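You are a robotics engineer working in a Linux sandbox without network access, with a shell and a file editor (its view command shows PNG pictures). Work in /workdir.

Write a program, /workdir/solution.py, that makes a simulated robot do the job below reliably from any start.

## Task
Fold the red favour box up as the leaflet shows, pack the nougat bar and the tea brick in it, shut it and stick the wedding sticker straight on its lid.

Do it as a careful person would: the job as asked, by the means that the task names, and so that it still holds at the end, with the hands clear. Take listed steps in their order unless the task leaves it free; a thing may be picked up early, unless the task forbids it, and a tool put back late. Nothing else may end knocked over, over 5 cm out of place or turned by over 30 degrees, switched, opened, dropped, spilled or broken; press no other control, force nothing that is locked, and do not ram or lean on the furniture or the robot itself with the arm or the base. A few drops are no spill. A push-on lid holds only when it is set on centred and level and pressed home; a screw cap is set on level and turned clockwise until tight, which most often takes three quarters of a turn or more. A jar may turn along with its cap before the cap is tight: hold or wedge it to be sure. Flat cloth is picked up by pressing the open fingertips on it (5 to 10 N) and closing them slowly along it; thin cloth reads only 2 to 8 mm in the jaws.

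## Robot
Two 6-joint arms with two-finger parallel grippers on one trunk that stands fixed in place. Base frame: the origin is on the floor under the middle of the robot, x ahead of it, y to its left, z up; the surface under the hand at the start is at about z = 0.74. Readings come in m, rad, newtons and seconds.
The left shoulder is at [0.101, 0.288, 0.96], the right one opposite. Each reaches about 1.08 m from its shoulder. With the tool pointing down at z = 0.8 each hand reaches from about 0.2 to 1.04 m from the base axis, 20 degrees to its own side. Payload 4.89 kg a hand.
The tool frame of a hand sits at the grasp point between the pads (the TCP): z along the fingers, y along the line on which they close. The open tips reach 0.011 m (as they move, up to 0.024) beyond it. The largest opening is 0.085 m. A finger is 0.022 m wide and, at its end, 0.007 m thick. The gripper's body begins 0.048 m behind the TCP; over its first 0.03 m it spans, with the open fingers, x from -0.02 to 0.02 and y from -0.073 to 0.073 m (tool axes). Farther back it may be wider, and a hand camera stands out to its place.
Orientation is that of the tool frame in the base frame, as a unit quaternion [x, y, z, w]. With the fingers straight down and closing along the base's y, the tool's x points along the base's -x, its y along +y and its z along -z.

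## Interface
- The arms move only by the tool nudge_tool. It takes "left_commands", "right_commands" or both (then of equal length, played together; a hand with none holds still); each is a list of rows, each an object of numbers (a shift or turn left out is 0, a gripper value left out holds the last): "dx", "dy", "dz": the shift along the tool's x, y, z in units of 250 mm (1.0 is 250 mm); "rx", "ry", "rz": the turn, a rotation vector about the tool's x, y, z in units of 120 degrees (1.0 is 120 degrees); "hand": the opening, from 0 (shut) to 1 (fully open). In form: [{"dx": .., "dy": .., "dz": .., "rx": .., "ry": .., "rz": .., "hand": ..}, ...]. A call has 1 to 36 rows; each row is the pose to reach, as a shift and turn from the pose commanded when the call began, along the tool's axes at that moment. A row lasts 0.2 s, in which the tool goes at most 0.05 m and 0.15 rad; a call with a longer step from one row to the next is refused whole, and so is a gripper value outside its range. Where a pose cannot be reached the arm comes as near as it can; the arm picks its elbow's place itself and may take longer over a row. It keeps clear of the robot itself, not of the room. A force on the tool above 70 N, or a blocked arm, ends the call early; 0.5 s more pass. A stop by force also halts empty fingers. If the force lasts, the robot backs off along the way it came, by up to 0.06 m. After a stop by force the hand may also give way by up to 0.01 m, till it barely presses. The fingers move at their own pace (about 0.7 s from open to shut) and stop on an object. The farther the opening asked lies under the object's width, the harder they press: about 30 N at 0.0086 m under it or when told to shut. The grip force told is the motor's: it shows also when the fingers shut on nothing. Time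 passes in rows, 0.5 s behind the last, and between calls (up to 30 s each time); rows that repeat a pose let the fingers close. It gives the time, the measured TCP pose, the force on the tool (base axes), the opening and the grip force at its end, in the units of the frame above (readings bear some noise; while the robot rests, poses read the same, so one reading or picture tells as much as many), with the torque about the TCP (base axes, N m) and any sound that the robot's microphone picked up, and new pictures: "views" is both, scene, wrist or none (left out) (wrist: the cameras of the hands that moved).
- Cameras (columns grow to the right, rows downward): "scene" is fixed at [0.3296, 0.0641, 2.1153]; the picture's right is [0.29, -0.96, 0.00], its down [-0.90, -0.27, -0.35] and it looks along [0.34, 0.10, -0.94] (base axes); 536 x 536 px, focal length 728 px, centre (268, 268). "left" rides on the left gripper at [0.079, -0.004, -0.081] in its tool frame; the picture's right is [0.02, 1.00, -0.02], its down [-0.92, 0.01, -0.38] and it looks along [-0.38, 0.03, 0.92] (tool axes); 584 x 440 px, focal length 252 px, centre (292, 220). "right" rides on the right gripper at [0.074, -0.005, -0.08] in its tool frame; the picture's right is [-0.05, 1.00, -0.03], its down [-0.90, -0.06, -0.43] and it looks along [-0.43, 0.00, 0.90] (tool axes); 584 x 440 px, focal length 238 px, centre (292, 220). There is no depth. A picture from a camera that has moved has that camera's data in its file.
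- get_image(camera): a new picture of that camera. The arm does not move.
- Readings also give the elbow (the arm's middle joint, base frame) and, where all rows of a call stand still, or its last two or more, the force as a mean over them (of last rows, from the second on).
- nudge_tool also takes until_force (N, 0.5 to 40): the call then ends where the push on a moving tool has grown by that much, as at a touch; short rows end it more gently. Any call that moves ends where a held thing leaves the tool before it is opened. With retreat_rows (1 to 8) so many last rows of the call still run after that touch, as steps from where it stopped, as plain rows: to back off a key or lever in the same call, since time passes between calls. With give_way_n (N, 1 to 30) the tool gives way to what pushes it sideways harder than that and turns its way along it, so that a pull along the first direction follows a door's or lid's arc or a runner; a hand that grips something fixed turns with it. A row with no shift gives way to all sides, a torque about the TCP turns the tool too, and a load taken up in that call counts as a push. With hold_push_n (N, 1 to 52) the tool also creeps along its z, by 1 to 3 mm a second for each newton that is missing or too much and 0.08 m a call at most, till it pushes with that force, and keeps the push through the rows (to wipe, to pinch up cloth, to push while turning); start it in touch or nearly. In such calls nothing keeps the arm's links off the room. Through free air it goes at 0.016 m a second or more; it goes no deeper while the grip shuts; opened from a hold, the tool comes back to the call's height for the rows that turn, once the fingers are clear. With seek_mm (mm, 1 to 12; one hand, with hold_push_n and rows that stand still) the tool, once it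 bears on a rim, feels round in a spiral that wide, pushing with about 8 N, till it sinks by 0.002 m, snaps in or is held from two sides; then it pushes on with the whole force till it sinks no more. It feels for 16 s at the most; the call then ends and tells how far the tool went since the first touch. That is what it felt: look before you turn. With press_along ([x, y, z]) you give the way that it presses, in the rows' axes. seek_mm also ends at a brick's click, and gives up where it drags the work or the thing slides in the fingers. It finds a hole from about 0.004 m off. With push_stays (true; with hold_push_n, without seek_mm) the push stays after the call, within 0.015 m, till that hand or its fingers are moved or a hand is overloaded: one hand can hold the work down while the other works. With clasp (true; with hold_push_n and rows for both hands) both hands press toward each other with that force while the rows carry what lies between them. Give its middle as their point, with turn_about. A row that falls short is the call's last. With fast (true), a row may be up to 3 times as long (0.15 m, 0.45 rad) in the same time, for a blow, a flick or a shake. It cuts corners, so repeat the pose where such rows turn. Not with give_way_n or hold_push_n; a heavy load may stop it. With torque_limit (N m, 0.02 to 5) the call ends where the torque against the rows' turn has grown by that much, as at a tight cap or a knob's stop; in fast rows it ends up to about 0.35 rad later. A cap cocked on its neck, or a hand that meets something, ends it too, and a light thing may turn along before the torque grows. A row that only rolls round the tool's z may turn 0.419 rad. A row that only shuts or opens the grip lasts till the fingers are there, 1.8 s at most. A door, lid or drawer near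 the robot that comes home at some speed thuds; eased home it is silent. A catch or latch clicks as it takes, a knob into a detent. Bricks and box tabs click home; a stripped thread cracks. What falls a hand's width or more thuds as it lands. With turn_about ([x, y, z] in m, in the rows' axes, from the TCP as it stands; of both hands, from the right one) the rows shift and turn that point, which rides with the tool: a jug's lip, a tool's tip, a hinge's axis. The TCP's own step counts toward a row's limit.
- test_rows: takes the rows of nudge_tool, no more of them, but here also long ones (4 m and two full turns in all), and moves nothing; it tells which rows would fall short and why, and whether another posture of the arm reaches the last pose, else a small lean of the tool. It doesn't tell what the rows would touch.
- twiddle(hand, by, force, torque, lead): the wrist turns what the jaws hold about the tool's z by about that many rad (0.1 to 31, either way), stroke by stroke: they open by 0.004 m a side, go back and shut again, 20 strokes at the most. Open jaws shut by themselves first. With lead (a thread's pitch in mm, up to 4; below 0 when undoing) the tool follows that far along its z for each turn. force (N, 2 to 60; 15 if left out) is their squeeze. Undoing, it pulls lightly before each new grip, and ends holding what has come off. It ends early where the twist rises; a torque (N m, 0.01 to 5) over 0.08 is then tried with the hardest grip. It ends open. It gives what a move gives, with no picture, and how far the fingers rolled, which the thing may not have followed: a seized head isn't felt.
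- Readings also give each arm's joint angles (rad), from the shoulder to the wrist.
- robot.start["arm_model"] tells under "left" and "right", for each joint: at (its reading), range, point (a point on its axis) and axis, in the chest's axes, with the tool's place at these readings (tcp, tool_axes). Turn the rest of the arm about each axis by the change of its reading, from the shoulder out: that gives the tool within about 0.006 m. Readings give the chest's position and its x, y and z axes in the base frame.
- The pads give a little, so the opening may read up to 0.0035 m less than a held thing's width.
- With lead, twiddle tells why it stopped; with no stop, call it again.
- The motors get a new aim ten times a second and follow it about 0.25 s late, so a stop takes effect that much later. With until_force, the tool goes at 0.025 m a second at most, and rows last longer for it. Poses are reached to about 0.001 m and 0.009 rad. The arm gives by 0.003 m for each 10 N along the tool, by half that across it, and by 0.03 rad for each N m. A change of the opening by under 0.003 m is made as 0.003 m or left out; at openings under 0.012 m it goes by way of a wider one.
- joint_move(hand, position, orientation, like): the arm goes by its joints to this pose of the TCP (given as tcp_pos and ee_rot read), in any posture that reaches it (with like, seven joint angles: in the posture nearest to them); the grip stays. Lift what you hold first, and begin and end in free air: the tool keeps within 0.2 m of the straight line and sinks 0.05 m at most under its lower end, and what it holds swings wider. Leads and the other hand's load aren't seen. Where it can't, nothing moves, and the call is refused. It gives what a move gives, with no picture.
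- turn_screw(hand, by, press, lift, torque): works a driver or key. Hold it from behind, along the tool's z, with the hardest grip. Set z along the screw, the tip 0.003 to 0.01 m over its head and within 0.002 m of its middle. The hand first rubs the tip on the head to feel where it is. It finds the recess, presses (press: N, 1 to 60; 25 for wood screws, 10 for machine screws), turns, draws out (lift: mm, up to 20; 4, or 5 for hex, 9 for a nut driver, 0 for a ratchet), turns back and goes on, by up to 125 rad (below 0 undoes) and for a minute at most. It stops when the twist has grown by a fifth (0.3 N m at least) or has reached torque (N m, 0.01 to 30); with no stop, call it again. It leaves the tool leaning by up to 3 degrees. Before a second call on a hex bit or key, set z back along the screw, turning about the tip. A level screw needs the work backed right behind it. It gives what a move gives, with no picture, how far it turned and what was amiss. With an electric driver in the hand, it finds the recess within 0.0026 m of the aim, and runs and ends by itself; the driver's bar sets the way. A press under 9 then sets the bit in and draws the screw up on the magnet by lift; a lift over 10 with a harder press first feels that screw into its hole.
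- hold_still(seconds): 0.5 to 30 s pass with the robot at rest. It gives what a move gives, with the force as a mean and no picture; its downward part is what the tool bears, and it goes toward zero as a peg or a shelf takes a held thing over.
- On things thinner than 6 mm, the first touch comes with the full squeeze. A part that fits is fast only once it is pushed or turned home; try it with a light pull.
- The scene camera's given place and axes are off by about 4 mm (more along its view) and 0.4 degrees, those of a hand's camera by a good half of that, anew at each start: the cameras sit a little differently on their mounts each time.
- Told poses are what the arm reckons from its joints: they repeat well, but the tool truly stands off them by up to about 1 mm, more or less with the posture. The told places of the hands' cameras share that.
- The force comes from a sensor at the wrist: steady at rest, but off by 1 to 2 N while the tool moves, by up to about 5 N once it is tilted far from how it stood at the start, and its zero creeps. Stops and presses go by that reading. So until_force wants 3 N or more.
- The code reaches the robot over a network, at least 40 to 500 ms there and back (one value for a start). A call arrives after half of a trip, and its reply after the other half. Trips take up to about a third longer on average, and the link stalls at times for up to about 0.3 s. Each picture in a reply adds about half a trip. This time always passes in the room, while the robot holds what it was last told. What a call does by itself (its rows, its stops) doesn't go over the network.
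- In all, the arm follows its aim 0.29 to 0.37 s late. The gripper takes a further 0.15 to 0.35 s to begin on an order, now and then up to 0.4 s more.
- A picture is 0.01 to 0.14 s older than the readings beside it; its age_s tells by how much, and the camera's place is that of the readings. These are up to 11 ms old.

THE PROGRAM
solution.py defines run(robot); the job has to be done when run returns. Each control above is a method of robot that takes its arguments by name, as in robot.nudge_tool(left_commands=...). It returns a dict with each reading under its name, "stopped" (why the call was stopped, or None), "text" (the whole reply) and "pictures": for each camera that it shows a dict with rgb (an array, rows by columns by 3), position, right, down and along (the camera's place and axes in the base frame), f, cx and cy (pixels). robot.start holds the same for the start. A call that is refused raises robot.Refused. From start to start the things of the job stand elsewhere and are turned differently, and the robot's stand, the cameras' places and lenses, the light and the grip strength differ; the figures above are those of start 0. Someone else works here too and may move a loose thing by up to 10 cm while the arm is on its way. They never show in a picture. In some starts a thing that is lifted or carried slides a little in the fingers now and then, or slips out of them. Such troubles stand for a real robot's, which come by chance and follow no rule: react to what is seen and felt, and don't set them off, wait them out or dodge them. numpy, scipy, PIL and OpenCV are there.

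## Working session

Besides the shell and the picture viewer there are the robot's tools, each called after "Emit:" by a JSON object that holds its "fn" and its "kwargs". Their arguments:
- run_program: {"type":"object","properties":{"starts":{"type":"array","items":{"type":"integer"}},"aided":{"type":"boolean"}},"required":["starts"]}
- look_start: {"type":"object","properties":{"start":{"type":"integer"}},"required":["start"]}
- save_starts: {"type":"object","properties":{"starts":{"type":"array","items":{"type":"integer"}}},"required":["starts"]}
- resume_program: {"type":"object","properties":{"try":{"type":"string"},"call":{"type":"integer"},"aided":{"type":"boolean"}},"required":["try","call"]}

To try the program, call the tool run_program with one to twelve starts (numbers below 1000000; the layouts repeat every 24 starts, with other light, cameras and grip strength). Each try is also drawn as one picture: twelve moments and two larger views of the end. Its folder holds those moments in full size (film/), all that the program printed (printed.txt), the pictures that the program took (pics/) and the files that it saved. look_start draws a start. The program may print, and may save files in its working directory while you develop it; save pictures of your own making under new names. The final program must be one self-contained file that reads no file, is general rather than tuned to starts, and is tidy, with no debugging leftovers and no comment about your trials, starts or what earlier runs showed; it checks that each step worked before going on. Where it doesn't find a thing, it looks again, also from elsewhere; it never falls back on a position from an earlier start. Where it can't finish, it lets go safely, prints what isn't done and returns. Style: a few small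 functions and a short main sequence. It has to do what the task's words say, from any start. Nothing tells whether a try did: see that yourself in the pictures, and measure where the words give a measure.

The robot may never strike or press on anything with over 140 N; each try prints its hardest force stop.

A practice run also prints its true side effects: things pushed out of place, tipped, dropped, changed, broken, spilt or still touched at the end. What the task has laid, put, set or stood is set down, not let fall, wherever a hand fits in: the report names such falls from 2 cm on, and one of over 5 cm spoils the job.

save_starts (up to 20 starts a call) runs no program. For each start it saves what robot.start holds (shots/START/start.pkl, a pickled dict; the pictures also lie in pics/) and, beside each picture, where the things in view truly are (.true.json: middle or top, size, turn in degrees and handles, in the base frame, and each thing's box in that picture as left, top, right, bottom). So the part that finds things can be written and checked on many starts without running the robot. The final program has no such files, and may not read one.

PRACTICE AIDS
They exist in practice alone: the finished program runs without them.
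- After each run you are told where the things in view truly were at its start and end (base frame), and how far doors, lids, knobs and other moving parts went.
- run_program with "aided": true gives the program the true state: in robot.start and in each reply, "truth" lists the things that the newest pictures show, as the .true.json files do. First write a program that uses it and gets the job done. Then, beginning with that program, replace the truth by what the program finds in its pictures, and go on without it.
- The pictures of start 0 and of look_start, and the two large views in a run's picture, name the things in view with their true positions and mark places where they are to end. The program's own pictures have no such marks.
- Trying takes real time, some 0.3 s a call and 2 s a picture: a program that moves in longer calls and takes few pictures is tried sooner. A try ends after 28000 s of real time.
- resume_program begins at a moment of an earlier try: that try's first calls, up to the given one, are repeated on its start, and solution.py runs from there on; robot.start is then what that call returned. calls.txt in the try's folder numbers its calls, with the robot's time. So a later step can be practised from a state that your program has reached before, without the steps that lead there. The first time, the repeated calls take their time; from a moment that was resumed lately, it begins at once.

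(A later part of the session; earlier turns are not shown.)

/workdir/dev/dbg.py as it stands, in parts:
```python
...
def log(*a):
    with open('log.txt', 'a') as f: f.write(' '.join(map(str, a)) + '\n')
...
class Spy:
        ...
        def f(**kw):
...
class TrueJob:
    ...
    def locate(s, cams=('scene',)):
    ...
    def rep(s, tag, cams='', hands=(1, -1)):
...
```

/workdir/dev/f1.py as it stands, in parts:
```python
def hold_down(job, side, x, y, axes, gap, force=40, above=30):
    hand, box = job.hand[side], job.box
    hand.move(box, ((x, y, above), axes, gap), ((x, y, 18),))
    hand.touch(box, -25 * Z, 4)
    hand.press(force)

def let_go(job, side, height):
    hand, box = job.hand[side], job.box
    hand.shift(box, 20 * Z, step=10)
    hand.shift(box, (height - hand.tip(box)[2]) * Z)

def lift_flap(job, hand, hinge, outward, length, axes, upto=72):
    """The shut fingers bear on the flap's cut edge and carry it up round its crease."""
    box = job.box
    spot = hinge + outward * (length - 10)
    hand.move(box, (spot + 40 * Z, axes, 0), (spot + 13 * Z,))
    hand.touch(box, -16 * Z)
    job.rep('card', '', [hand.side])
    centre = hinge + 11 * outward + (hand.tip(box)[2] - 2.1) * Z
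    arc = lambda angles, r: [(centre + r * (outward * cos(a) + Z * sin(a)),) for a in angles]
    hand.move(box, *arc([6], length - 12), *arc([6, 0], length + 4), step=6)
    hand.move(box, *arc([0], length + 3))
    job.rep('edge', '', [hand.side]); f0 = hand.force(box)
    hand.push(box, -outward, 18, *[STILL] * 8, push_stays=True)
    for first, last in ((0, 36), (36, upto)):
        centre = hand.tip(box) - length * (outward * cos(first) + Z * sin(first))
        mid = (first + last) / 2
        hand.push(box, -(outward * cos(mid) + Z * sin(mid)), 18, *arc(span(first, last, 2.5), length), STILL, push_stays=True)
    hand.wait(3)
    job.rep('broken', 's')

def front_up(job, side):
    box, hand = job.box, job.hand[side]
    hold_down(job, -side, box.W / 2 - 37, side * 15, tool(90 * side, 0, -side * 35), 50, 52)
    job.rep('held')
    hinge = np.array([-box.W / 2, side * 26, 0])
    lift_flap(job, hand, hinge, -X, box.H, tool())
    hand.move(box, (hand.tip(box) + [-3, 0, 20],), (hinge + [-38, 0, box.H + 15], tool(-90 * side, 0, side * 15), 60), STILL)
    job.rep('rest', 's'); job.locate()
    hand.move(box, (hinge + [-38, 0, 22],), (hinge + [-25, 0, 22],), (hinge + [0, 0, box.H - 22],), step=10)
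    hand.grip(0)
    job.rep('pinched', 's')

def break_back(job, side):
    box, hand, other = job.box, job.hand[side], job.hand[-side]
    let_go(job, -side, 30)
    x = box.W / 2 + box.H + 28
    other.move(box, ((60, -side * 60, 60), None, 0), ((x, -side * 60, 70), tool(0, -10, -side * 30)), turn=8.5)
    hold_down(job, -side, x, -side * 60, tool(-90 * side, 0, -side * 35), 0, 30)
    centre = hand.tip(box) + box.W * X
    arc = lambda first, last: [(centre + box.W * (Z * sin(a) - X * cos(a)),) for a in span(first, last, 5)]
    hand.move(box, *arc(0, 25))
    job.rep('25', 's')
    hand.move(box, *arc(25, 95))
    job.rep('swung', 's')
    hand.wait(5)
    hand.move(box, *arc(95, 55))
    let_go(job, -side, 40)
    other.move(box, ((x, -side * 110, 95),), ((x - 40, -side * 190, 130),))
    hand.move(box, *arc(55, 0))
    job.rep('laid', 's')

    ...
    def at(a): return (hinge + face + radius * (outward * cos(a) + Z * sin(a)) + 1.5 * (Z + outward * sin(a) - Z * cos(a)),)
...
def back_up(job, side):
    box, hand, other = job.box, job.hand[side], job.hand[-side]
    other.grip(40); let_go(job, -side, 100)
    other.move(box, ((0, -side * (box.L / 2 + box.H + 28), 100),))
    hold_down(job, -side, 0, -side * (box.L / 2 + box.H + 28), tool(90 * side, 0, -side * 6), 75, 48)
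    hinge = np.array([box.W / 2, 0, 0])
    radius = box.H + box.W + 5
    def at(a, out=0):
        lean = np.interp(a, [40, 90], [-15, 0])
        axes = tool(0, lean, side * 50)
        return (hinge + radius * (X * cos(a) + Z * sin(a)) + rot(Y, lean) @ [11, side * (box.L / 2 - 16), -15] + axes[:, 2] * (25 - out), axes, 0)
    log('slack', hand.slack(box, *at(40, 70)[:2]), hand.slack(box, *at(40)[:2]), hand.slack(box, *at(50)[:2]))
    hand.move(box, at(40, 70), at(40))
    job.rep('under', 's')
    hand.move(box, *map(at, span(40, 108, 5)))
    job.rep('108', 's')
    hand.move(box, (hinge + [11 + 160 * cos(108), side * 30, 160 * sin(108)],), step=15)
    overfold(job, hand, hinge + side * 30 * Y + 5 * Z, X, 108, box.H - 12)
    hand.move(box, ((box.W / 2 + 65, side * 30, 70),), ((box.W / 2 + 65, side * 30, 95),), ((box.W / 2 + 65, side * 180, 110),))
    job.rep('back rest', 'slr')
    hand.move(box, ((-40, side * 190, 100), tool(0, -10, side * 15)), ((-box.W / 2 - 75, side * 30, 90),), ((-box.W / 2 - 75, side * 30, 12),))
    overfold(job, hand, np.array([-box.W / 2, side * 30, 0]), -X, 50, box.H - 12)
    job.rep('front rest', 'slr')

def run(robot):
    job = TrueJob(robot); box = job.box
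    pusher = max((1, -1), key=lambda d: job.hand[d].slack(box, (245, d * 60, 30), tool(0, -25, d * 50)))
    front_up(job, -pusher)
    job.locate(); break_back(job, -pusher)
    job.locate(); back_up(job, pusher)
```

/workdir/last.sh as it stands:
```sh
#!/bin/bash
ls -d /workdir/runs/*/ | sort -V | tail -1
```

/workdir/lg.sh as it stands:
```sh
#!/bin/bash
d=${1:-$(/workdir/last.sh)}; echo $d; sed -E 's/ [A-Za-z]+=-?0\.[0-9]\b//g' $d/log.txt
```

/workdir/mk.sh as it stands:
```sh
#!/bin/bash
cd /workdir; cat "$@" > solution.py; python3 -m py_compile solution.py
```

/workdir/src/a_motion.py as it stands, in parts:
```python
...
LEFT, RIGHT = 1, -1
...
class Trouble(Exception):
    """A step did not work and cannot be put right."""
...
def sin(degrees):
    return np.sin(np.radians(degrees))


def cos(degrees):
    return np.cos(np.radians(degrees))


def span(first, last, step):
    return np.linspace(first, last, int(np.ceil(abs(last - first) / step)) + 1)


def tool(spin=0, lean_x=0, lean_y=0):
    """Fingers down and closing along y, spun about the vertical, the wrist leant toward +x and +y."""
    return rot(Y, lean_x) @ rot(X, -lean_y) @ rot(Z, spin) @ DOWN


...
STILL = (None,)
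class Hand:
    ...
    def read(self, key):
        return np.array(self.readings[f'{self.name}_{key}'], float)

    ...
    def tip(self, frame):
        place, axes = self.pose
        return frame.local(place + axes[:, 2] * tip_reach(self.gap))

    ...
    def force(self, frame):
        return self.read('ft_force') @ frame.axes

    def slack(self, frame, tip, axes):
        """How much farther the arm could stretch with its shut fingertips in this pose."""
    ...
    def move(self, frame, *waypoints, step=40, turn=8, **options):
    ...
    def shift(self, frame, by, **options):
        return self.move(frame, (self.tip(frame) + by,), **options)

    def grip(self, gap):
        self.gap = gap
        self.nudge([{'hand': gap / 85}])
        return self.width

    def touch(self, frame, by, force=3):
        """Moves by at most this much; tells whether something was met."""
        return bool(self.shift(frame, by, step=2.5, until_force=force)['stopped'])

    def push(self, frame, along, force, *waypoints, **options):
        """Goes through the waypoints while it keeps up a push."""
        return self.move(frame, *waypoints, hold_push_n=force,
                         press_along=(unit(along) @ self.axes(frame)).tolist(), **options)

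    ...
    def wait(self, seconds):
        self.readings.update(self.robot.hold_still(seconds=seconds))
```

Emit:
{"fn": "run_program", "kwargs": {"starts": [7], "aided": true}}

```text
start 7: the program ran to its end; ended at 150 s after 75 calls; force stops 0; side effects: favour table is still touched; fav box left inner is still touched; picture: runs/023_start7/film.png
truly, at the start (base frame, m): red favour box middle [0.735, -0.068, 0.747], turned -97.0 degrees; nougat bar middle [0.741, 0.25, 0.756], turned -3.0 degrees; red favour box inside top [0.739, -0.068, 0.749], turned -97.0 degrees; tea brick middle [0.901, 0.233, 0.756], turned 99.0 degrees; wedding sticker middle [0.998, -0.313, 0.82], turned -71.0 degrees; red favour box left inner wall middle [0.76, 0.134, 0.747], turned to 0.0 degrees (shut 90.0, open 0.0); red favour box right inner wall middle [0.709, -0.269, 0.747], turned to 0.0 degrees (shut 90.0, open 0.0); red favour box left front ear middle [0.659, 0.062, 0.747], turned to -0.0 degrees (shut 90.0, open 0.0); red favour box left wall top middle [0.755, 0.098, 0.747], turned to 0.0 degrees (shut 90.0, open 0.0); red favour box right wall top middle [0.714, -0.233, 0.747], turned to 0.0 degrees (shut 90.0, open 0.0); red favour box right front ear middle [0.629, -0.174, 0.747], turned to -0.0 degrees (shut 90.0, open 0.0); red favour box left outer wall middle [0.751, 0.061, 0.747], turned to -0.0 degrees (shut 90.0, open 0.0); red favour box right outer wall middle [0.718, -0.196, 0.747], turned to -0.0 degrees (shut 90.0, open 0.0); red favour box right back ear middle [0.81, -0.197, 0.747], turned to 0.0 degrees (shut 90.0, open 0.0); red favour box left back ear middle [0.84, 0.039, 0.747], turned to 0.0 degrees (shut 90.0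, open 0.0); red favour box front wall middle [0.643, -0.056, 0.747], turned to 0.0 degrees (shut 90.0, open 0.0)
truly, at the end (base frame, m): red favour box middle [0.765, -0.071, 0.747], turned -97.0 degrees; nougat bar middle [0.741, 0.25, 0.756], turned -3.0 degrees; red favour box inside top [0.77, -0.072, 0.749], turned -97.0 degrees; tea brick middle [0.901, 0.233, 0.756], turned 99.0 degrees; wedding sticker middle [0.998, -0.313, 0.82], turned -71.0 degrees; red favour box left inner wall middle [0.789, 0.13, 0.747], turned to 0.2 degrees (shut 90.0, open 0.0); red favour box left wall top middle [0.785, 0.094, 0.747], turned to -0.2 degrees (shut 90.0, open 0.0); red favour box left outer wall middle [0.781, 0.057, 0.747], turned to -0.0 degrees (shut 90.0, open 0.0); red favour box front wall middle [0.674, -0.06, 0.755], turned to 13.3 degrees (shut 90.0, open 0.0); red favour box left front ear middle [0.69, 0.057, 0.755], turned to 0.0 degrees (shut 90.0, open 0.0); red favour box right front ear middle [0.661, -0.178, 0.755], turned to 0.1 degrees (shut 90.0, open 0.0); red favour box left back ear middle [0.865, 0.036, 0.765], turned to 0.2 degrees (shut 90.0, open 0.0); red favour box right outer wall middle [0.749, -0.2, 0.748], turned to 0.6 degrees (shut 90.0, open 0.0); red favour box right wall top middle [0.745, -0.236, 0.748], turned to -0.1 degrees (shut 90.0, open 0.0); red favour box left lid wing middle [0.942, 0.018, 0.814], turned to 0.0 degrees (shut 90.0, open 0.0); red favour box back wall middle [0.852, -0.082, 0.766], turned to 33.3 degrees (shut 90.0, open 0.0)
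truly, parts that move: red favour box left inner wall turns from 90 (shut) to 0 (open) degrees: 0 at the start, 0 to 0.2 on the way, 0.2 at the end; red favour box right inner wall turns from 90 (shut) to 0 (open) degrees: 0 at the start, -0.1 to 0 on the way, -0.1 at the end; red favour box left front ear turns from 90 (shut) to 0 (open) degrees: -0 at the start, -0 to -0 on the way, 0 at the end; red favour box left wall top turns from 90 (shut) to 0 (open) degrees: 0 at the start, -0.2 to 0 on the way, -0.2 at the end; red favour box right wall top turns from 90 (shut) to 0 (open) degrees: 0 at the start, -0.1 to 0 on the way, -0.1 at the end; red favour box right front ear turns from 90 (shut) to 0 (open) degrees: -0 at the start, -0 to 0.1 on the way, 0.1 at the end; red favour box left outer wall turns from 90 (shut) to 0 (open) degrees: -0 at the start, -0 to 0.3 on the way, -0 at the end; red favour box right outer wall turns from 90 (shut) to 0 (open) degrees: -0 at the start, -0 to 0.7 on the way, 0.6 at the end
```

```bash
cd /workdir && ./lg.sh
```

```text
/workdir/runs/023_start7/
LWH 192.0 118.0 66.5469452439511
#4 held l:-125,273,231.7 f0,-0,0 g85 r:23,15,7.7 f-3,0,50 g53 
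#6 card l:-114,26,2.9 f-1,1,2 g0 
#8 edge l:-139,26,1.0 f-0,0,1 g0 
#13 broken l:-77,25,66.7 f-7,0,16 g0 r:25,14,6.7 f1,-2,50 g56 F=80 box=5,0,0/-1/0
#15 rest l:-96,27,73.2 f0,-0,1 g60 r:25,14,6.7 f-0,-2,51 g56 F=43 box=5,0,0/-1/0
#19 pinched l:-59,24,40.2 f-3,-2,3 g3 r:20,15,6.7 f0,-1,50 g56 F=90 box=0,0,0/0/0
#29 25 l:-49,25,90.7 f-6,1,1 g3 r:153,-60,8.4 f-1,1,30 g0 B=9 F=71 box=7,0,31/0/19 lid=10
#31 swung l:71,25,162.5 f-3,0,3 g3 r:153,-60,8.4 f-1,1,30 g0 B=91 F=-4 box=66,1,63/0/94 lid=3
#38 laid l:-57,25,42.4 f0,-1,2 g3 r:114,-190,129.5 f1,-1,2 g0 B=42 F=88 box=3,0,1/0/1
slack 116.98911100545308 96.29844959160107 112.46652331611858
#50 under l:-0,191,-5.6 f-8,1,48 g87 r:223,-61,93.3 f3,-1,3 g0 B=32 box=22,1,-1/1/0 lid=-2
#52 108 l:-0,191,-5.6 f-8,1,48 g87 r:12,-61,149.2 f3,-1,2 g0 B=33 F=41 box=22,1,-1/1/0
#55 135 l:-0,191,-5.6 f-8,1,48 g87 r:32,-30,45.8 f3,-1,3 g0 B=33 F=41 box=22,1,-1/1/0
#57 pushed l:-0,191,-5.6 f-8,1,48 g87 r:33,-30,14.8 f4,-1,3 g0 B=33 F=41 box=22,1,-1/1/0
#59 held l:-0,191,-5.7 f-8,0,48 g87 r:33,-31,6.1 f3,0,15 g0 B=33 F=41 box=22,1,-1/1/0
#64 back rest l:-0,191,-5.7 f-7,0,46 g87 r:124,-180,110.2 f3,-1,2 g0 F=41 box=22,1,-1/1/0
#67 135 l:-1,191,-5.7 f-7,0,47 g87 r:-32,-30,39.2 f0,-1,1 g0 B=33 F=41 box=22,1,-1/1/0
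#69 pushed l:-1,191,-5.7 f-7,0,46 g87 r:-31,-31,6.9 f1,-1,9 g0 B=33 F=30 box=22,1,-1/1/0
#71 held l:-1,191,-5.8 f-7,0,47 g87 r:-32,-31,3.3 f-5,-2,24 g0 B=33 box=22,1,-1/1/0
#75 front rest l:-1,191,-5.7 f-8,0,48 g87 r:-90,-29,39.2 f1,-0,1 g0 B=33 F=13 box=22,1,-1/1/0
```

```bash
cd /workdir && python3 - <<'EOF'
s=open('dev/f1.py').read()
s=s.replace("box.H + 28\n","box.H + 38\n").replace("arc(25, 95)","arc(0, 110)").replace("arc(95, 55)","arc(110, 65)").replace("arc(55, 0)","arc(65, 0)").replace("""    hand.move(box, *arc(0, 25))
    job.rep('25', 's')
""","")
s=s.replace("    other.grip(40); let_go(job, -side, 100)\n","")
s=s.replace("other.move(box, ((0, -side * (box.L / 2 + box.H + 28), 100),))","other.move(box, ((0, -side * (box.L / 2 + box.H + 28), 110), tool(0, 0, -side * 10)))")
s=s.replace("-side * 6), 75, 48)","""-side * 6), 55, 48)
    hand.grip(70)
    hand.move(box, (hand.tip(box) + [-20, 0, 50],), ((0, side * 190, 150), tool(0, -10, side * 45), 0))
    job.rep('freed', 's'); job.locate()""")
s=s.replace("tool(0, lean, side * 50)","tool(0, lean, side * np.interp(a, [50, 90], [42, 50]))").replace("at(40","at(35").replace("span(40, 108","span(35, 108")
s=s.replace("front_up(job, -pusher)","front_up(job, pusher)").replace("break_back(job, -pusher)","break_back(job, pusher)").replace("job.locate(); back_up","back_up")
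s=s.replace("key=lambda d: job.hand[d].slack(box, (245, d * 60, 30), tool(0, -25, d * 50)))","key=lambda d: min(job.hand[d].slack(box, (230, d * 60, 80), tool(0, -15, d * 42)), job.hand[-d].slack(box, (165, -d * 60, 0), tool(0, 0, -d * 35))))")
open('dev/f1.py','w').write(s)
EOF
./mk.sh src/a_motion.py dev/dbg.py dev/f1.py
```

```text
(no output)
```

Emit:
{"fn": "run_program", "kwargs": {"starts": [7], "aided": true}}

```text
start 7: the program ran to its end; ended at 158 s after 75 calls; force stops 0; side effects: fav box left inner is still touched; picture: runs/024_start7/film.png
truly, at the start (base frame, m): red favour box middle [0.735, -0.068, 0.747], turned -97.0 degrees; nougat bar middle [0.741, 0.25, 0.756], turned -3.0 degrees; red favour box inside top [0.739, -0.068, 0.749], turned -97.0 degrees; tea brick middle [0.901, 0.233, 0.756], turned 99.0 degrees; wedding sticker middle [0.998, -0.313, 0.82], turned -71.0 degrees; red favour box left inner wall middle [0.76, 0.134, 0.747], turned to 0.0 degrees (shut 90.0, open 0.0); red favour box right inner wall middle [0.709, -0.269, 0.747], turned to 0.0 degrees (shut 90.0, open 0.0); red favour box left front ear middle [0.659, 0.062, 0.747], turned to -0.0 degrees (shut 90.0, open 0.0); red favour box left wall top middle [0.755, 0.098, 0.747], turned to 0.0 degrees (shut 90.0, open 0.0); red favour box right wall top middle [0.714, -0.233, 0.747], turned to 0.0 degrees (shut 90.0, open 0.0); red favour box right front ear middle [0.629, -0.174, 0.747], turned to -0.0 degrees (shut 90.0, open 0.0); red favour box left outer wall middle [0.751, 0.061, 0.747], turned to -0.0 degrees (shut 90.0, open 0.0); red favour box right outer wall middle [0.718, -0.196, 0.747], turned to -0.0 degrees (shut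 90.0, open 0.0); red favour box right back ear middle [0.81, -0.197, 0.747], turned to 0.0 degrees (shut 90.0, open 0.0); red favour box left back ear middle [0.84, 0.039, 0.747], turned to 0.0 degrees (shut 90.0, open 0.0); red favour box front wall middle [0.643, -0.056, 0.747], turned to 0.0 degrees (shut 90.0, open 0.0)
truly, at the end (base frame, m): red favour box middle [0.737, -0.068, 0.747], turned -97.0 degrees; nougat bar middle [0.741, 0.25, 0.756], turned -3.0 degrees; red favour box inside top [0.742, -0.068, 0.749], turned -97.0 degrees; tea brick middle [0.901, 0.233, 0.756], turned 99.0 degrees; wedding sticker middle [0.998, -0.313, 0.82], turned -71.0 degrees; red favour box left inner wall middle [0.76, 0.134, 0.747], turned to 0.3 degrees (shut 90.0, open 0.0); red favour box left wall top middle [0.756, 0.098, 0.747], turned to -0.3 degrees (shut 90.0, open 0.0); red favour box left outer wall middle [0.752, 0.061, 0.747], turned to -0.0 degrees (shut 90.0, open 0.0); red favour box front wall middle [0.645, -0.057, 0.747], turned to 0.2 degrees (shut 90.0, open 0.0); red favour box right front ear middle [0.633, -0.175, 0.747], turned to 0.0 degrees (shut 90.0, open 0.0); red favour box left back ear middle [0.842, 0.04, 0.747], turned to 0.1 degrees (shut 90.0, open 0.0); red favour box left front ear middle [0.66, 0.06, 0.747], turned to 0.1 degrees (shut 90.0, open 0.0); red favour box right outer wall middle [0.723, -0.197, 0.747], turned to 0.1 degrees (shut 90.0, open 0.0); red favour box right wall top middle [0.718, -0.233, 0.747], turned to 0.0 degrees (shut 90.0, open 0.0); red favour box left lid wing middle [0.933, 0.02, 0.747], turned to 0.1 degrees (shut 90.0, open 0.0); red favour box back wall middle [0.83, -0.078, 0.747], turned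 to -0.0 degrees (shut 90.0, open 0.0)
truly, parts that move: red favour box left inner wall turns from 90 (shut) to 0 (open) degrees: 0 at the start, 0 to 0.3 on the way, 0.3 at the end; red favour box right inner wall turns from 90 (shut) to 0 (open) degrees: 0 at the start, 0 to 0 on the way, 0 at the end; red favour box left front ear turns from 90 (shut) to 0 (open) degrees: -0 at the start, -0 to 0.1 on the way, 0.1 at the end; red favour box left wall top turns from 90 (shut) to 0 (open) degrees: 0 at the start, -0.3 to 0 on the way, -0.3 at the end; red favour box right wall top turns from 90 (shut) to 0 (open) degrees: 0 at the start, 0 to 0 on the way, 0 at the end; red favour box right front ear turns from 90 (shut) to 0 (open) degrees: -0 at the start, -0 to -0 on the way, 0 at the end; red favour box left outer wall turns from 90 (shut) to 0 (open) degrees: -0 at the start, -0 to 0.3 on the way, -0 at the end; red favour box right outer wall turns from 90 (shut) to 0 (open) degrees: -0 at the start, -0 to 0.1 on the way, 0.1 at the end
```

```bash
cd /workdir && ./lg.sh
```

```text
/workdir/runs/024_start7/
LWH 192.0 118.0 66.5469452439511
#5 held l:22,-15,7.9 f-5,-2,52 g54 r:-94,-256,255.1 f0,-0,-0 g85 
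#7 card r:-115,-26,2.8 f0,-0,2 g0 
#9 edge r:-139,-26,1.0 f-0,-0,0 g0 
#14 broken l:26,-13,8.1 f10,2,49 g53 r:-17,-26,9.4 f-17,-6,9 g0 box=6,2,0/0/0
#16 rest l:24,-14,6.9 f-1,1,52 g56 r:-93,-24,80.2 f1,-1,1 g60 box=6,2,0/0/0
#20 pinched l:18,-16,6.8 f-2,1,52 g56 r:-59,-25,40.0 f0,-1,0 g0 box=0,0,0/0/0
#31 swung l:164,60,8.8 f-4,1,30 g0 r:99,-25,150.3 f1,-1,1 g0 box=-2,-1,0/0/0
#38 laid l:124,191,130.0 f-0,-1,2 g0 r:-60,-25,39.7 f1,-0,1 g0 box=-4,-1,0/0/0
#47 freed l:-0,191,1.2 f-6,0,47 g62 r:1,-191,149.2 f2,-1,3 g0 box=-4,-1,0/0/0
slack 107.1033432894327 87.03234620928822 110.29005943110258
#50 under l:4,192,1.2 f-5,-1,47 g62 r:234,-62,78.6 f2,-1,3 g0 box=0,0,0/0/0
#52 108 l:4,192,1.1 f-5,-0,47 g62 r:11,-61,149.2 f4,-1,2 g0 box=0,0,0/0/0
#55 135 l:4,192,1.1 f-5,-0,47 g62 r:32,-30,45.6 f3,-1,2 g0 box=0,0,0/0/0
#57 pushed l:4,192,1.1 f-6,-0,47 g62 r:32,-30,15.2 f3,-1,2 g0 box=0,0,0/0/0
#59 held l:4,192,1.2 f-5,-0,47 g62 r:32,-30,7.0 f2,-1,18 g0 box=0,0,0/0/0
#64 back rest l:4,192,1.0 f-6,0,47 g62 r:125,-180,110.1 f3,-1,3 g0 box=0,0,0/0/0
#67 135 l:4,192,1.1 f-6,-0,47 g62 r:-32,-30,38.8 f1,-1,0 g0 box=0,0,0/0/0
#69 pushed l:4,192,1.1 f-5,-0,47 g62 r:-32,-30,4.6 f1,-2,10 g0 box=0,0,0/0/0
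#71 held l:4,192,1.1 f-5,-1,46 g62 r:-32,-30,4.3 f-2,-3,24 g0 box=0,0,0/0/0
#75 front rest l:4,192,1.0 f-5,-1,47 g62 r:-90,-29,39.5 f1,-1,1 g0 box=0,0,0/0/0
```

```bash
cd /workdir && python3 - <<'EOF'
s=open('dev/f1.py').read()
a=s.index("def lift_flap"); b=s.index("def front_up")
s=s[:a]+'''def lift_flap(job, hand, hinge, outward, length, axes, force, stages=(30, 52, 72)):
    """The shut fingers bear on the flap's cut edge and carry it up round its crease."""
    box = job.box
    ray = lambda a: outward * cos(a) + Z * sin(a)
    edge = hinge + outward * (length + 11)
    for attempt in range(4):
        hand.move(box, (edge - 16 * outward + 45 * Z, axes, 0), (edge - 16 * outward + 12 * Z,))
        hand.touch(box, -16 * Z)
        level = (hand.tip(box)[2] - 2.3) * Z
        hand.move(box, (edge - 16 * outward + 7 * Z,), (edge + 5 * outward + 7 * Z,), (edge + 5 * outward + level,), step=7)
        hand.move(box, (edge + 4 * outward + level,))
        hand.touch(box, -16 * outward, 3.5)
        job.rep('edge', '', [hand.side])
        hand.touch(box, -5 * Z, 6)
        hand.push(box, -ray(15), force, *[STILL] * 6, push_stays=True)
        job.rep('pre', '', [hand.side])
        centre = hand.tip(box) - length * outward
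        for first, last in zip((0, *stages), stages):
            hand.push(box, -ray((first + last) / 2), force, *[(centre + length * ray(a),) for a in span(first, last, 6)[1:]], push_stays=True)
            job.rep('arc', '', [hand.side])
            if np.linalg.norm(hand.force(box)) < force / 3:
                break
        else:
            return
        log('SLIPPED')
        hand.shift(box, 15 * Z)
    raise Trouble('flap')

'''+s[b:]
s=s.replace("box.H, tool())\n","box.H, tool(), 16)\n    hand.wait(3)\n")
open('dev/f1.py','w').write(s)
EOF
./mk.sh src/a_motion.py dev/dbg.py dev/f1.py
```

```text
(no output)
```

Emit:
{"fn": "run_program", "kwargs": {"starts": [7], "aided": true}}

```text
start 7: the program crashed; ended at 72 s after 43 calls; force stops 0; side effects: fav box is still touched; fav box front is still touched; picture: runs/025_start7/film.png
truly, at the start (base frame, m): red favour box middle [0.735, -0.068, 0.747], turned -97.0 degrees; nougat bar middle [0.741, 0.25, 0.756], turned -3.0 degrees; red favour box inside top [0.739, -0.068, 0.749], turned -97.0 degrees; tea brick middle [0.901, 0.233, 0.756], turned 99.0 degrees; wedding sticker middle [0.998, -0.313, 0.82], turned -71.0 degrees; red favour box left inner wall middle [0.76, 0.134, 0.747], turned to 0.0 degrees (shut 90.0, open 0.0); red favour box right inner wall middle [0.709, -0.269, 0.747], turned to 0.0 degrees (shut 90.0, open 0.0); red favour box left front ear middle [0.659, 0.062, 0.747], turned to -0.0 degrees (shut 90.0, open 0.0); red favour box left wall top middle [0.755, 0.098, 0.747], turned to 0.0 degrees (shut 90.0, open 0.0); red favour box right wall top middle [0.714, -0.233, 0.747], turned to 0.0 degrees (shut 90.0, open 0.0); red favour box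 right front ear middle [0.629, -0.174, 0.747], turned to -0.0 degrees (shut 90.0, open 0.0); red favour box left outer wall middle [0.751, 0.061, 0.747], turned to -0.0 degrees (shut 90.0, open 0.0); red favour box right outer wall middle [0.718, -0.196, 0.747], turned to -0.0 degrees (shut 90.0, open 0.0); red favour box right back ear middle [0.81, -0.197, 0.747], turned to 0.0 degrees (shut 90.0, open 0.0); red favour box left back ear middle [0.84, 0.039, 0.747], turned to 0.0 degrees (shut 90.0, open 0.0); red favour box front wall middle [0.643, -0.056, 0.747], turned to 0.0 degrees (shut 90.0, open 0.0)
truly, at the end (base frame, m): red favour box middle [0.738, -0.067, 0.747], turned -97.0 degrees; nougat bar middle [0.741, 0.25, 0.756], turned -3.0 degrees; red favour box inside top [0.743, -0.068, 0.749], turned -97.0 degrees; tea brick middle [0.901, 0.233, 0.756], turned 99.0 degrees; wedding sticker middle [0.998, -0.313, 0.82], turned -71.0 degrees; red favour box front wall middle [0.663, -0.058, 0.776], turned to 59.2 degrees (shut 90.0, open 0.0); red favour box back wall middle [0.831, -0.079, 0.747], turned to 0.0 degrees (shut 90.0, open 0.0); red favour box right front ear middle [0.649, -0.176, 0.775], turned to -0.0 degrees (shut 90.0, open 0.0); red favour box right outer wall middle [0.723, -0.196, 0.747], turned to 0.3 degrees (shut 90.0, open 0.0); red favour box left outer wall middle [0.754, 0.061, 0.747], turned to 0.1 degrees (shut 90.0, open 0.0); red favour box right back ear middle [0.815, -0.196, 0.747], turned to 0.2 degrees (shut 90.0, open 0.0); red favour box left back ear middle [0.843, 0.039, 0.747], turned to 0.1 degrees (shut 90.0, open 0.0); red favour box left front ear middle [0.678, 0.06, 0.775], turned to -0.0 degrees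 (shut 90.0, open 0.0); red favour box right wall top middle [0.718, -0.233, 0.748], turned to 0.0 degrees (shut 90.0, open 0.0); red favour box lid middle [0.921, -0.09, 0.747], turned to -0.0 degrees (shut 90.0, open 0.0); red favour box left wall top middle [0.759, 0.098, 0.747], turned to -0.0 degrees (shut 90.0, open 0.0)
truly, parts that move: red favour box left inner wall turns from 90 (shut) to 0 (open) degrees: 0 at the start, 0 to 0 on the way, 0 at the end; red favour box right inner wall turns from 90 (shut) to 0 (open) degrees: 0 at the start, 0 to 0 on the way, 0 at the end; red favour box left front ear turns from 90 (shut) to 0 (open) degrees: -0 at the start, -0 to -0 on the way, -0 at the end; red favour box left wall top turns from 90 (shut) to 0 (open) degrees: 0 at the start, 0 to 0 on the way, -0 at the end; red favour box right wall top turns from 90 (shut) to 0 (open) degrees: 0 at the start, 0 to 0 on the way, 0 at the end; red favour box right front ear turns from 90 (shut) to 0 (open) degrees: -0 at the start, -0 to -0 on the way, -0 at the end; red favour box left outer wall turns from 90 (shut) to 0 (open) degrees: -0 at the start, -0 to 0.1 on the way, 0.1 at the end; red favour box right outer wall turns from 90 (shut) to 0 (open) degrees: -0 at the start, -0 to 0.3 on the way, 0.3 at the end
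Traceback (most recent call last):
  File "solution.py", line 337, in run
    front_up(job, pusher)
    ~~~~~~~~^^^^^^^^^^^^^
  File "solution.py", line 271, in front_up
    lift_flap(job, hand, hinge, -X, box.H, tool(), 16)
    ~~~~~~~~~^^^^^^^^^^^^^^^^^^^^^^^^^^^^^^^^^^^^^^^^^
  File "solution.py", line 264, in lift_flap
    raise Trouble('flap')
<run_path>.Trouble: flap
```

```bash
cd /workdir && ./lg.sh
```

```text
/workdir/runs/025_start7/
LWH 192.0 118.0 66.5469452439511
#5 held l:22,-15,7.9 f-4,-2,52 g54 r:-94,-256,255.1 f0,0,0 g85 
#10 edge r:-137,-26,-0.1 f-1,0,1 g0 
#12 pre r:-137,-26,-4.7 f-15,-0,6 g0 
#13 arc r:-127,-26,26.3 f-12,-1,2 g0 
#14 arc r:-107,-26,47.4 f-7,1,3 g0 
#15 arc r:-87,-26,51.9 f-4,-1,2 g0 
SLIPPED
#21 edge r:-125,-26,2.4 f-1,-1,0 g0 
#23 pre r:-122,-26,0.9 f-13,-2,9 g0 
#24 arc r:-102,-26,28.8 f-2,-0,-1 g0 
SLIPPED
#30 edge r:-125,-26,0.5 f-0,-0,0 g0 
#32 pre r:-122,-26,0.8 f-13,-4,9 g0 
#33 arc r:-101,-26,28.8 f-2,-0,-0 g0 
SLIPPED
#39 edge r:-124,-26,4.0 f-0,-1,0 g0 
#41 pre r:-122,-26,0.5 f-13,-3,9 g0 
#42 arc r:-103,-27,28.2 f-3,-1,0 g0 
SLIPPED
```

```bash
cd /workdir && python3 - <<'EOF'
s=open('dev/f1.py').read()
a=s.index("    for attempt in range(4):"); b=s.index("def front_up")
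body=s[a:b].split('\n')[1:]
body=[l[4:] for l in body[:[i for i,l in enumerate(body) if "job.rep('arc'" in l][0]+1]]
s=s[:a]+'\n'.join(body)+'\n\n'+s[b:]
s=s.replace("job.rep('rest', 's'); job.locate()","job.rep('rest', 's'); job.locate(); assert job.robot.T['front wall']['now'] > 20")
open('dev/f1.py','w').write(s)
EOF
cat > dev/main.py <<'EOF'
def run(robot):
    try:
        main(robot)
    except Exception as e:
        import traceback
        log('EXC', repr(e), [f'{f.name}:{f.lineno}' for f in traceback.extract_tb(e.__traceback__)][1:])
EOF
sed -i 's/^def run(robot)/def main(robot)/' dev/f1.py
./mk.sh src/a_motion.py dev/dbg.py dev/f1.py dev/main.py
```

```text
(no output)
```

Emit:
{"fn": "run_program", "kwargs": {"starts": [7], "aided": true}}

```text
start 7: the program ran to its end; ended at 154 s after 77 calls; force stops 0; side effects: fav box left inner is still touched; picture: runs/026_start7/film.png
truly, at the start (base frame, m): red favour box middle [0.735, -0.068, 0.747], turned -97.0 degrees; nougat bar middle [0.741, 0.25, 0.756], turned -3.0 degrees; red favour box inside top [0.739, -0.068, 0.749], turned -97.0 degrees; tea brick middle [0.901, 0.233, 0.756], turned 99.0 degrees; wedding sticker middle [0.998, -0.313, 0.82], turned -71.0 degrees; red favour box left inner wall middle [0.76, 0.134, 0.747], turned to 0.0 degrees (shut 90.0, open 0.0); red favour box right inner wall middle [0.709, -0.269, 0.747], turned to 0.0 degrees (shut 90.0, open 0.0); red favour box left front ear middle [0.659, 0.062, 0.747], turned to -0.0 degrees (shut 90.0, open 0.0); red favour box left wall top middle [0.755, 0.098, 0.747], turned to 0.0 degrees (shut 90.0, open 0.0); red favour box right wall top middle [0.714, -0.233, 0.747], turned to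 0.0 degrees (shut 90.0, open 0.0); red favour box right front ear middle [0.629, -0.174, 0.747], turned to -0.0 degrees (shut 90.0, open 0.0); red favour box left outer wall middle [0.751, 0.061, 0.747], turned to -0.0 degrees (shut 90.0, open 0.0); red favour box right outer wall middle [0.718, -0.196, 0.747], turned to -0.0 degrees (shut 90.0, open 0.0); red favour box right back ear middle [0.81, -0.197, 0.747], turned to 0.0 degrees (shut 90.0, open 0.0); red favour box left back ear middle [0.84, 0.039, 0.747], turned to 0.0 degrees (shut 90.0, open 0.0); red favour box front wall middle [0.643, -0.056, 0.747], turned to 0.0 degrees (shut 90.0, open 0.0)
truly, at the end (base frame, m): red favour box middle [0.74, -0.068, 0.747], turned -97.0 degrees; nougat bar middle [0.741, 0.25, 0.756], turned -3.0 degrees; red favour box inside top [0.745, -0.068, 0.749], turned -97.0 degrees; tea brick middle [0.901, 0.233, 0.756], turned 99.0 degrees; wedding sticker middle [0.998, -0.313, 0.82], turned -71.0 degrees; red favour box left inner wall middle [0.765, 0.134, 0.747], turned to 0.5 degrees (shut 90.0, open 0.0); red favour box left wall top middle [0.761, 0.098, 0.747], turned to -0.4 degrees (shut 90.0, open 0.0); red favour box front wall middle [0.683, -0.061, 0.78], turned to 93.2 degrees (shut 90.0, open 0.0); red favour box left outer wall middle [0.756, 0.061, 0.747], turned to 0.0 degrees (shut 90.0, open 0.0); red favour box right front ear middle [0.655, -0.172, 0.78], turned to -33.2 degrees (shut 90.0, open 0.0); red favour box left front ear middle [0.683, 0.055, 0.78], turned to -33.2 degrees (shut 90.0, open 0.0); red favour box left back ear middle [0.822, 0.042, 0.778], turned to -6.4 degrees (shut 90.0, open 0.0); red favour box right outer wall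 middle [0.724, -0.196, 0.747], turned to 0.0 degrees (shut 90.0, open 0.0); red favour box left lid wing middle [0.849, 0.029, 0.865], turned to 0.4 degrees (shut 90.0, open 0.0); red favour box back wall middle [0.805, -0.076, 0.78], turned to 80.4 degrees (shut 90.0, open 0.0); red favour box right wall top middle [0.72, -0.233, 0.747], turned to -0.0 degrees (shut 90.0, open 0.0)
truly, parts that move: red favour box left inner wall turns from 90 (shut) to 0 (open) degrees: 0 at the start, 0 to 0.7 on the way, 0.5 at the end; red favour box right inner wall turns from 90 (shut) to 0 (open) degrees: 0 at the start, 0 to 0 on the way, -0 at the end; red favour box left front ear turns from 90 (shut) to 0 (open) degrees: -0 at the start, -70.2 to -0 on the way, -33.2 at the end; red favour box left wall top turns from 90 (shut) to 0 (open) degrees: 0 at the start, -0.5 to 0.4 on the way, -0.4 at the end; red favour box right wall top turns from 90 (shut) to 0 (open) degrees: 0 at the start, 0 to 0 on the way, -0 at the end; red favour box right front ear turns from 90 (shut) to 0 (open) degrees: -0 at the start, -70.2 to -0 on the way, -33.2 at the end; red favour box left outer wall turns from 90 (shut) to 0 (open) degrees: -0 at the start, -1.5 to 2.1 on the way, 0 at the end; red favour box right outer wall turns from 90 (shut) to 0 (open) degrees: -0 at the start, -0 to 0.6 on the way, 0 at the end
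```

```bash
cd /workdir && ./lg.sh
```

```text
/workdir/runs/026_start7/
LWH 192.0 118.0 66.5469452439511
#5 held l:23,-15,8.0 f-4,-1,52 g54 r:-93,-256,255.2 f0,-0,0 g85 
#10 edge r:-138,-26,-0.4 f-1,1,1 g0 
#12 pre r:-137,-26,-5.0 f-16,-3,7 g0 
#13 arc r:-128,-26,26.6 f-13,-2,3 g0 
#14 arc r:-107,-26,47.7 f-7,0,4 g0 
#15 arc r:-87,-26,51.4 f-4,0,2 g0 
#18 rest l:23,-15,7.4 f-5,0,50 g55 r:-97,-26,80.5 f1,-1,0 g60 F=44 box=2,1,0/0/0
#22 pinched l:21,-16,7.4 f-5,-0,50 g55 r:-59,-25,40.1 f-1,-0,3 g3 F=90 box=0,0,0/0/0
#33 swung l:164,60,8.7 f-3,1,30 g0 r:100,-26,153.1 f-0,-2,4 g3 B=108 F=-18 box=82,-1,57/0/109
#40 laid l:123,190,130.4 f-1,-2,2 g0 r:-58,-24,40.5 f1,-1,3 g3 B=50 F=89 box=3,0,0/0/0
#49 freed l:-0,190,1.0 f-8,1,48 g62 r:0,-190,150.9 f2,-0,3 g0 box=2,-1,0/0/0
slack 108.23346426567332 87.71307258550507 110.98601565511069
#52 under l:-4,191,1.0 f-8,1,48 g62 r:233,-63,78.1 f2,-3,3 g0 B=50 Lo=2 box=0,1,4/0/2
#54 108 l:-4,191,1.0 f-7,0,48 g62 r:12,-60,148.4 f3,-1,2 g0 B=110 box=0,0,0/0/0 lid=4
#57 135 l:-4,191,1.0 f-7,0,47 g62 r:34,-31,51.0 f2,-3,14 g0 B=129 Rw=-11 box=0,0,0/0/0 lid=-12
#59 pushed l:-4,191,1.0 f-7,1,46 g62 r:32,-33,43.1 f-5,-4,21 g0 B=136 Lbe=-2 Rbe=-2 Rw=-12 box=1,0,0/0/0 lid=-22
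#61 held l:-4,191,1.0 f-7,0,47 g62 r:32,-33,34.4 f-2,-6,24 g0 B=144 Lbe=-18 Rbe=-18 Rw=-13 box=1,0,1/0/0 lid=-33
#66 back rest l:-3,191,0.9 f-7,2,47 g62 r:124,-180,104.9 f3,-1,3 g0 Lbe=-6 Rbe=-6 Rw=-5 box=1,0,0/0/0
#69 135 l:-4,191,1.0 f-7,0,46 g62 r:-32,-30,39.8 f-4,-2,1 g0 B=80 F=134 Lbe=-6 Rbe=-6 box=1,0,0/0/0
#71 pushed l:-4,191,1.3 f-6,0,46 g62 r:-31,-29,29.3 f-1,-1,19 g0 B=80 F=143 Lbe=-6 Lfe=-12 Rbe=-6 Rfe=-12 box=1,0,0/0/0
#73 held l:-4,191,1.2 f-6,0,46 g62 r:-28,-29,14.8 f5,-1,18 g0 B=80 F=161 Lbe=-6 Lfe=-70 Rbe=-6 Rfe=-70 box=1,0,0/0/0
#77 front rest l:-3,191,1.2 f-7,0,46 g62 r:-93,-31,41.7 f1,-1,1 g0 B=80 F=93 Lbe=-6 Lfe=-33 Rfe=-33 box=1,0,0/0/0
```

```bash
cd /workdir && cat > dev/f2.py <<'EOF'
def back_ear(job, side):
    box, hand = job.box, job.hand[side]
    hinge = np.array([box.W / 2, side * (box.L / 2 - 3.5), 0])
    def at(a, z=None):
        along, out = np.array([-sin(a), side * cos(a), 0]), np.array([cos(a), side * sin(a), 0])
        z = np.interp(a, [90, 160], [18, 8.5]) if z is None else z
        return (hinge + 36 * along + (1.5 + 11 * abs(cos(a)) + 7 * abs(sin(a))) * out + z * Z,
                tool(0, np.interp(a, [0, 40], [0, -10]), side * np.interp(a, [55, 105], [52, 5])), 0)
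    first = at(-30)
    hand.move(box, ((-70, side * (box.L / 2 + 30), 110), tool(0, 0, side * 25)), ((0, side * (box.L / 2 + 70), 60), first[1], 0), (first[0] + [0, side * 45, 20],), first)
    hand.move(box, *map(at, span(-30, 90, 8)))
    job.rep('90', 's', [side])
    hand.move(box, *map(at, span(90, 160, 8)))
    job.rep('160', 's', [side])
    hand.move(box, *[at(160, z) for z in np.linspace(8.5, 5.5, 25)])
    job.rep('held', 's', [side])
    hand.move(box, *[(at(a, 8)[0],) for a in span(160, 80, 10)])
    hand.shift(box, [-15, 0, 90])
    job.rep('rest', 's' + hand.name[0], [side])

def front_ear(job, side):
    box, hand = job.box, job.hand[side]
    hinge = np.array([-box.W / 2, side * (box.L / 2 - 3.5), box.H - 34])
    def at(a):
        along, out = np.array([sin(a), side * cos(a), 0]), np.array([-cos(a), side * sin(a), 0])
        return (hinge + 33 * along + (1.5 + 6 * abs(cos(a)) + 11 * abs(sin(a))) * out - 31 * X,)
    hand.move(box, (at(-50)[0] + 55 * Z,), (None, tool(-90 * side), 50), at(-50))
    hand.move(box, *map(at, span(-50, 135, 10)), (hinge + [12, -side * 26, 0], None, 34), STILL, (hinge + [8, -side * 30, 0], None, 18), step=8)
    hand.wait(6)
    job.rep('held', 's', [side])
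    hand.move(box, (hinge + [14, -side * 26, 0], None, 50), STILL, STILL, *map(at, span(135, 80, 10)), (at(80)[0] + 55 * Z,), step=12)
    job.rep('rest', 's' + hand.name[0], [side])

def hold_wall(job, side):
    box = job.box
    y = side * (box.L / 2 + box.H + 28)
    job.hand[side].move(box, ((-10, y, 110), tool(-90 * side, 0, side * 6), 55))
    hold_down(job, side, 0, y, tool(-90 * side, 0, side * 6), 55, 40)

def hold_floor(job, side):
    box = job.box
    y = side * (box.L / 2 - 62)
    job.hand[side].move(box, ((-40, side * 120, 100), tool(0, -8, side * 4), 0), ((-32, y, 100),))
    hold_down(job, side, -box.W / 2 + 35, y, None, 0, 35)

def side_wall(job, side):
    box, hand = job.box, job.hand[side]
    out = side * Y
    hinge, length = out * box.L / 2, 2 * box.H + 4.5
    hand.move(box, ((0, side * 200, 110), tool(), 0))
    lift_flap(job, hand, hinge, out, length, tool(), 8, (25, 50, 70))
    hand.wait(2)
    hand.move(box, (hand.tip(box) + 20 * Z,), (hinge + out * (length + 35) + 110 * Z, None, 50))
    job.rep('rest', 's' + hand.name[0]); job.locate()
    finger = 31.5 * out + 4 * X
    hand.move(box, *[(hinge + length * (out * cos(a) + Z * sin(a)) - 20 * Z + 5 * out + finger,) for a in span(22, 90, 6)])
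    job.rep('up', 's')
    top = hinge + (box.H + 3) * Z - 3 * out
    for first, last in ((10, 50), (50, 90), (90, 120)):
        hand.move(box, *[(top + 44 * (Z * cos(a) - out * sin(a)) + finger,) for a in span(first, last, 8)])
        job.rep(f'over {last}', 's')
    for gap, z in ((36, 30), (26, 24), (18, 22), (13, 22), (8, 22), (3, 22)):
        hand.move(box, (hinge + out * (2 - max(gap, 10) / 2) + 4 * X + z * Z, None, gap), STILL, STILL, STILL, step=3)
        job.rep(f'gap {gap}', 's')
    hand.grip(24); hand.shift(box, 80 * Z)
    job.rep('done', 'slr')

def main(robot):
    job = TrueJob(robot); box = job.box
    back_ear(job, RIGHT); front_ear(job, RIGHT)
    hold_wall(job, RIGHT); let_go(job, LEFT, 110); job.locate()
    back_ear(job, LEFT); front_ear(job, LEFT)
    hold_floor(job, LEFT); let_go(job, RIGHT, 110); job.locate()
    side_wall(job, RIGHT)
EOF
./mk.sh src/a_motion.py dev/dbg.py dev/f1.py dev/f2.py dev/main.py
```

```text
(no output)
```

Emit:
{"fn": "resume_program", "kwargs": {"try": "026_start7", "call": 77, "aided": true}}

```text
start 7: the program ran to its end; ended at 315 s after 97 calls; force stops 0; side effects: fav box front is still touched; picture: runs/027_start7/film.png
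truly, at the start (base frame, m): red favour box middle [0.735, -0.068, 0.747], turned -97.0 degrees; nougat bar middle [0.741, 0.25, 0.756], turned -3.0 degrees; red favour box inside top [0.739, -0.068, 0.749], turned -97.0 degrees; tea brick middle [0.901, 0.233, 0.756], turned 99.0 degrees; wedding sticker middle [0.998, -0.313, 0.82], turned -71.0 degrees; red favour box left inner wall middle [0.76, 0.134, 0.747], turned to 0.0 degrees (shut 90.0, open 0.0); red favour box right inner wall middle [0.709, -0.269, 0.747], turned to 0.0 degrees (shut 90.0, open 0.0); red favour box left front ear middle [0.659, 0.062, 0.747], turned to -0.0 degrees (shut 90.0, open 0.0); red favour box left wall top middle [0.755, 0.098, 0.747], turned to 0.0 degrees (shut 90.0, open 0.0); red favour box right wall top middle [0.714, -0.233, 0.747], turned to 0.0 degrees (shut 90.0, open 0.0); red favour box right front ear middle [0.629, -0.174, 0.747], turned to -0.0 degrees (shut 90.0, open 0.0); red favour box left outer wall middle [0.751, 0.061, 0.747], turned to -0.0 degrees (shut 90.0, open 0.0); red favour box right outer wall middle [0.718, -0.196, 0.747], turned to -0.0 degrees (shut 90.0, open 0.0); red favour box right back ear middle [0.81, -0.197, 0.747], turned to 0.0 degrees (shut 90.0, open 0.0); red favour box left back ear middle [0.84, 0.039, 0.747], turned to 0.0 degrees (shut 90.0, open 0.0); red favour box front wall middle [0.643, -0.056, 0.747], turned to 0.0 degrees (shut 90.0, open 0.0)
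truly, at the end (base frame, m): red favour box middle [0.749, -0.074, 0.747], turned -98.0 degrees; nougat bar middle [0.741, 0.25, 0.756], turned -3.0 degrees; red favour box inside top [0.753, -0.075, 0.749], turned -98.0 degrees; tea brick middle [0.901, 0.233, 0.756], turned 99.0 degrees; wedding sticker middle [0.998, -0.313, 0.82], turned -71.0 degrees; red favour box front wall middle [0.694, -0.067, 0.78], turned to 96.9 degrees (shut 90.0, open 0.0); red favour box left front ear middle [0.712, 0.051, 0.779], turned to 4.0 degrees (shut 90.0, open 0.0); red favour box right back ear middle [0.776, -0.172, 0.784], turned to 89.9 degrees (shut 90.0, open 0.0); red favour box left outer wall middle [0.767, 0.054, 0.747], turned to 0.0 degrees (shut 90.0, open 0.0); red favour box right lid wing middle [0.836, -0.197, 0.862], turned to -4.8 degrees (shut 90.0, open 0.0); red favour box back wall middle [0.815, -0.084, 0.78], turned to 78.0 degrees (shut 90.0, open 0.0); red favour box right front ear middle [0.675, -0.184, 0.779], turned to -5.2 degrees (shut 90.0, open 0.0); red favour box right outer wall middle [0.731, -0.203, 0.748], turned to 0.7 degrees (shut 90.0, open 0.0); red favour box left back ear middle [0.842, 0.03, 0.776], turned to -26.8 degrees (shut 90.0, open 0.0); red favour box left wall top middle [0.772, 0.091, 0.747], turned to 1.1 degrees (shut 90.0, open 0.0); red favour box lid middle [0.849, -0.088, 0.863], turned to -17.4 degrees (shut 90.0, open 0.0)
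truly, parts that move: red favour box left inner wall turns from 90 (shut) to 0 (open) degrees: 0 at the start, 0 to 1.2 on the way, 1.2 at the end; red favour box right inner wall turns from 90 (shut) to 0 (open) degrees: 0 at the start, -0.5 to 1.3 on the way, -0.5 at the end; red favour box left front ear turns from 90 (shut) to 0 (open) degrees: -0 at the start, -70.2 to 4.1 on the way, 4 at the end; red favour box left wall top turns from 90 (shut) to 0 (open) degrees: 0 at the start, -0.5 to 1.2 on the way, 1.1 at the end; red favour box right wall top turns from 90 (shut) to 0 (open) degrees: 0 at the start, -0.8 to 1.2 on the way, -0.8 at the end; red favour box right front ear turns from 90 (shut) to 0 (open) degrees: -0 at the start, -70.2 to -0 on the way, -5.2 at the end; red favour box left outer wall turns from 90 (shut) to 0 (open) degrees: -0 at the start, -1.5 to 2.1 on the way, 0 at the end; red favour box right outer wall turns from 90 (shut) to 0 (open) degrees: -0 at the start, -0 to 1.3 on the way, 0.7 at the end
```

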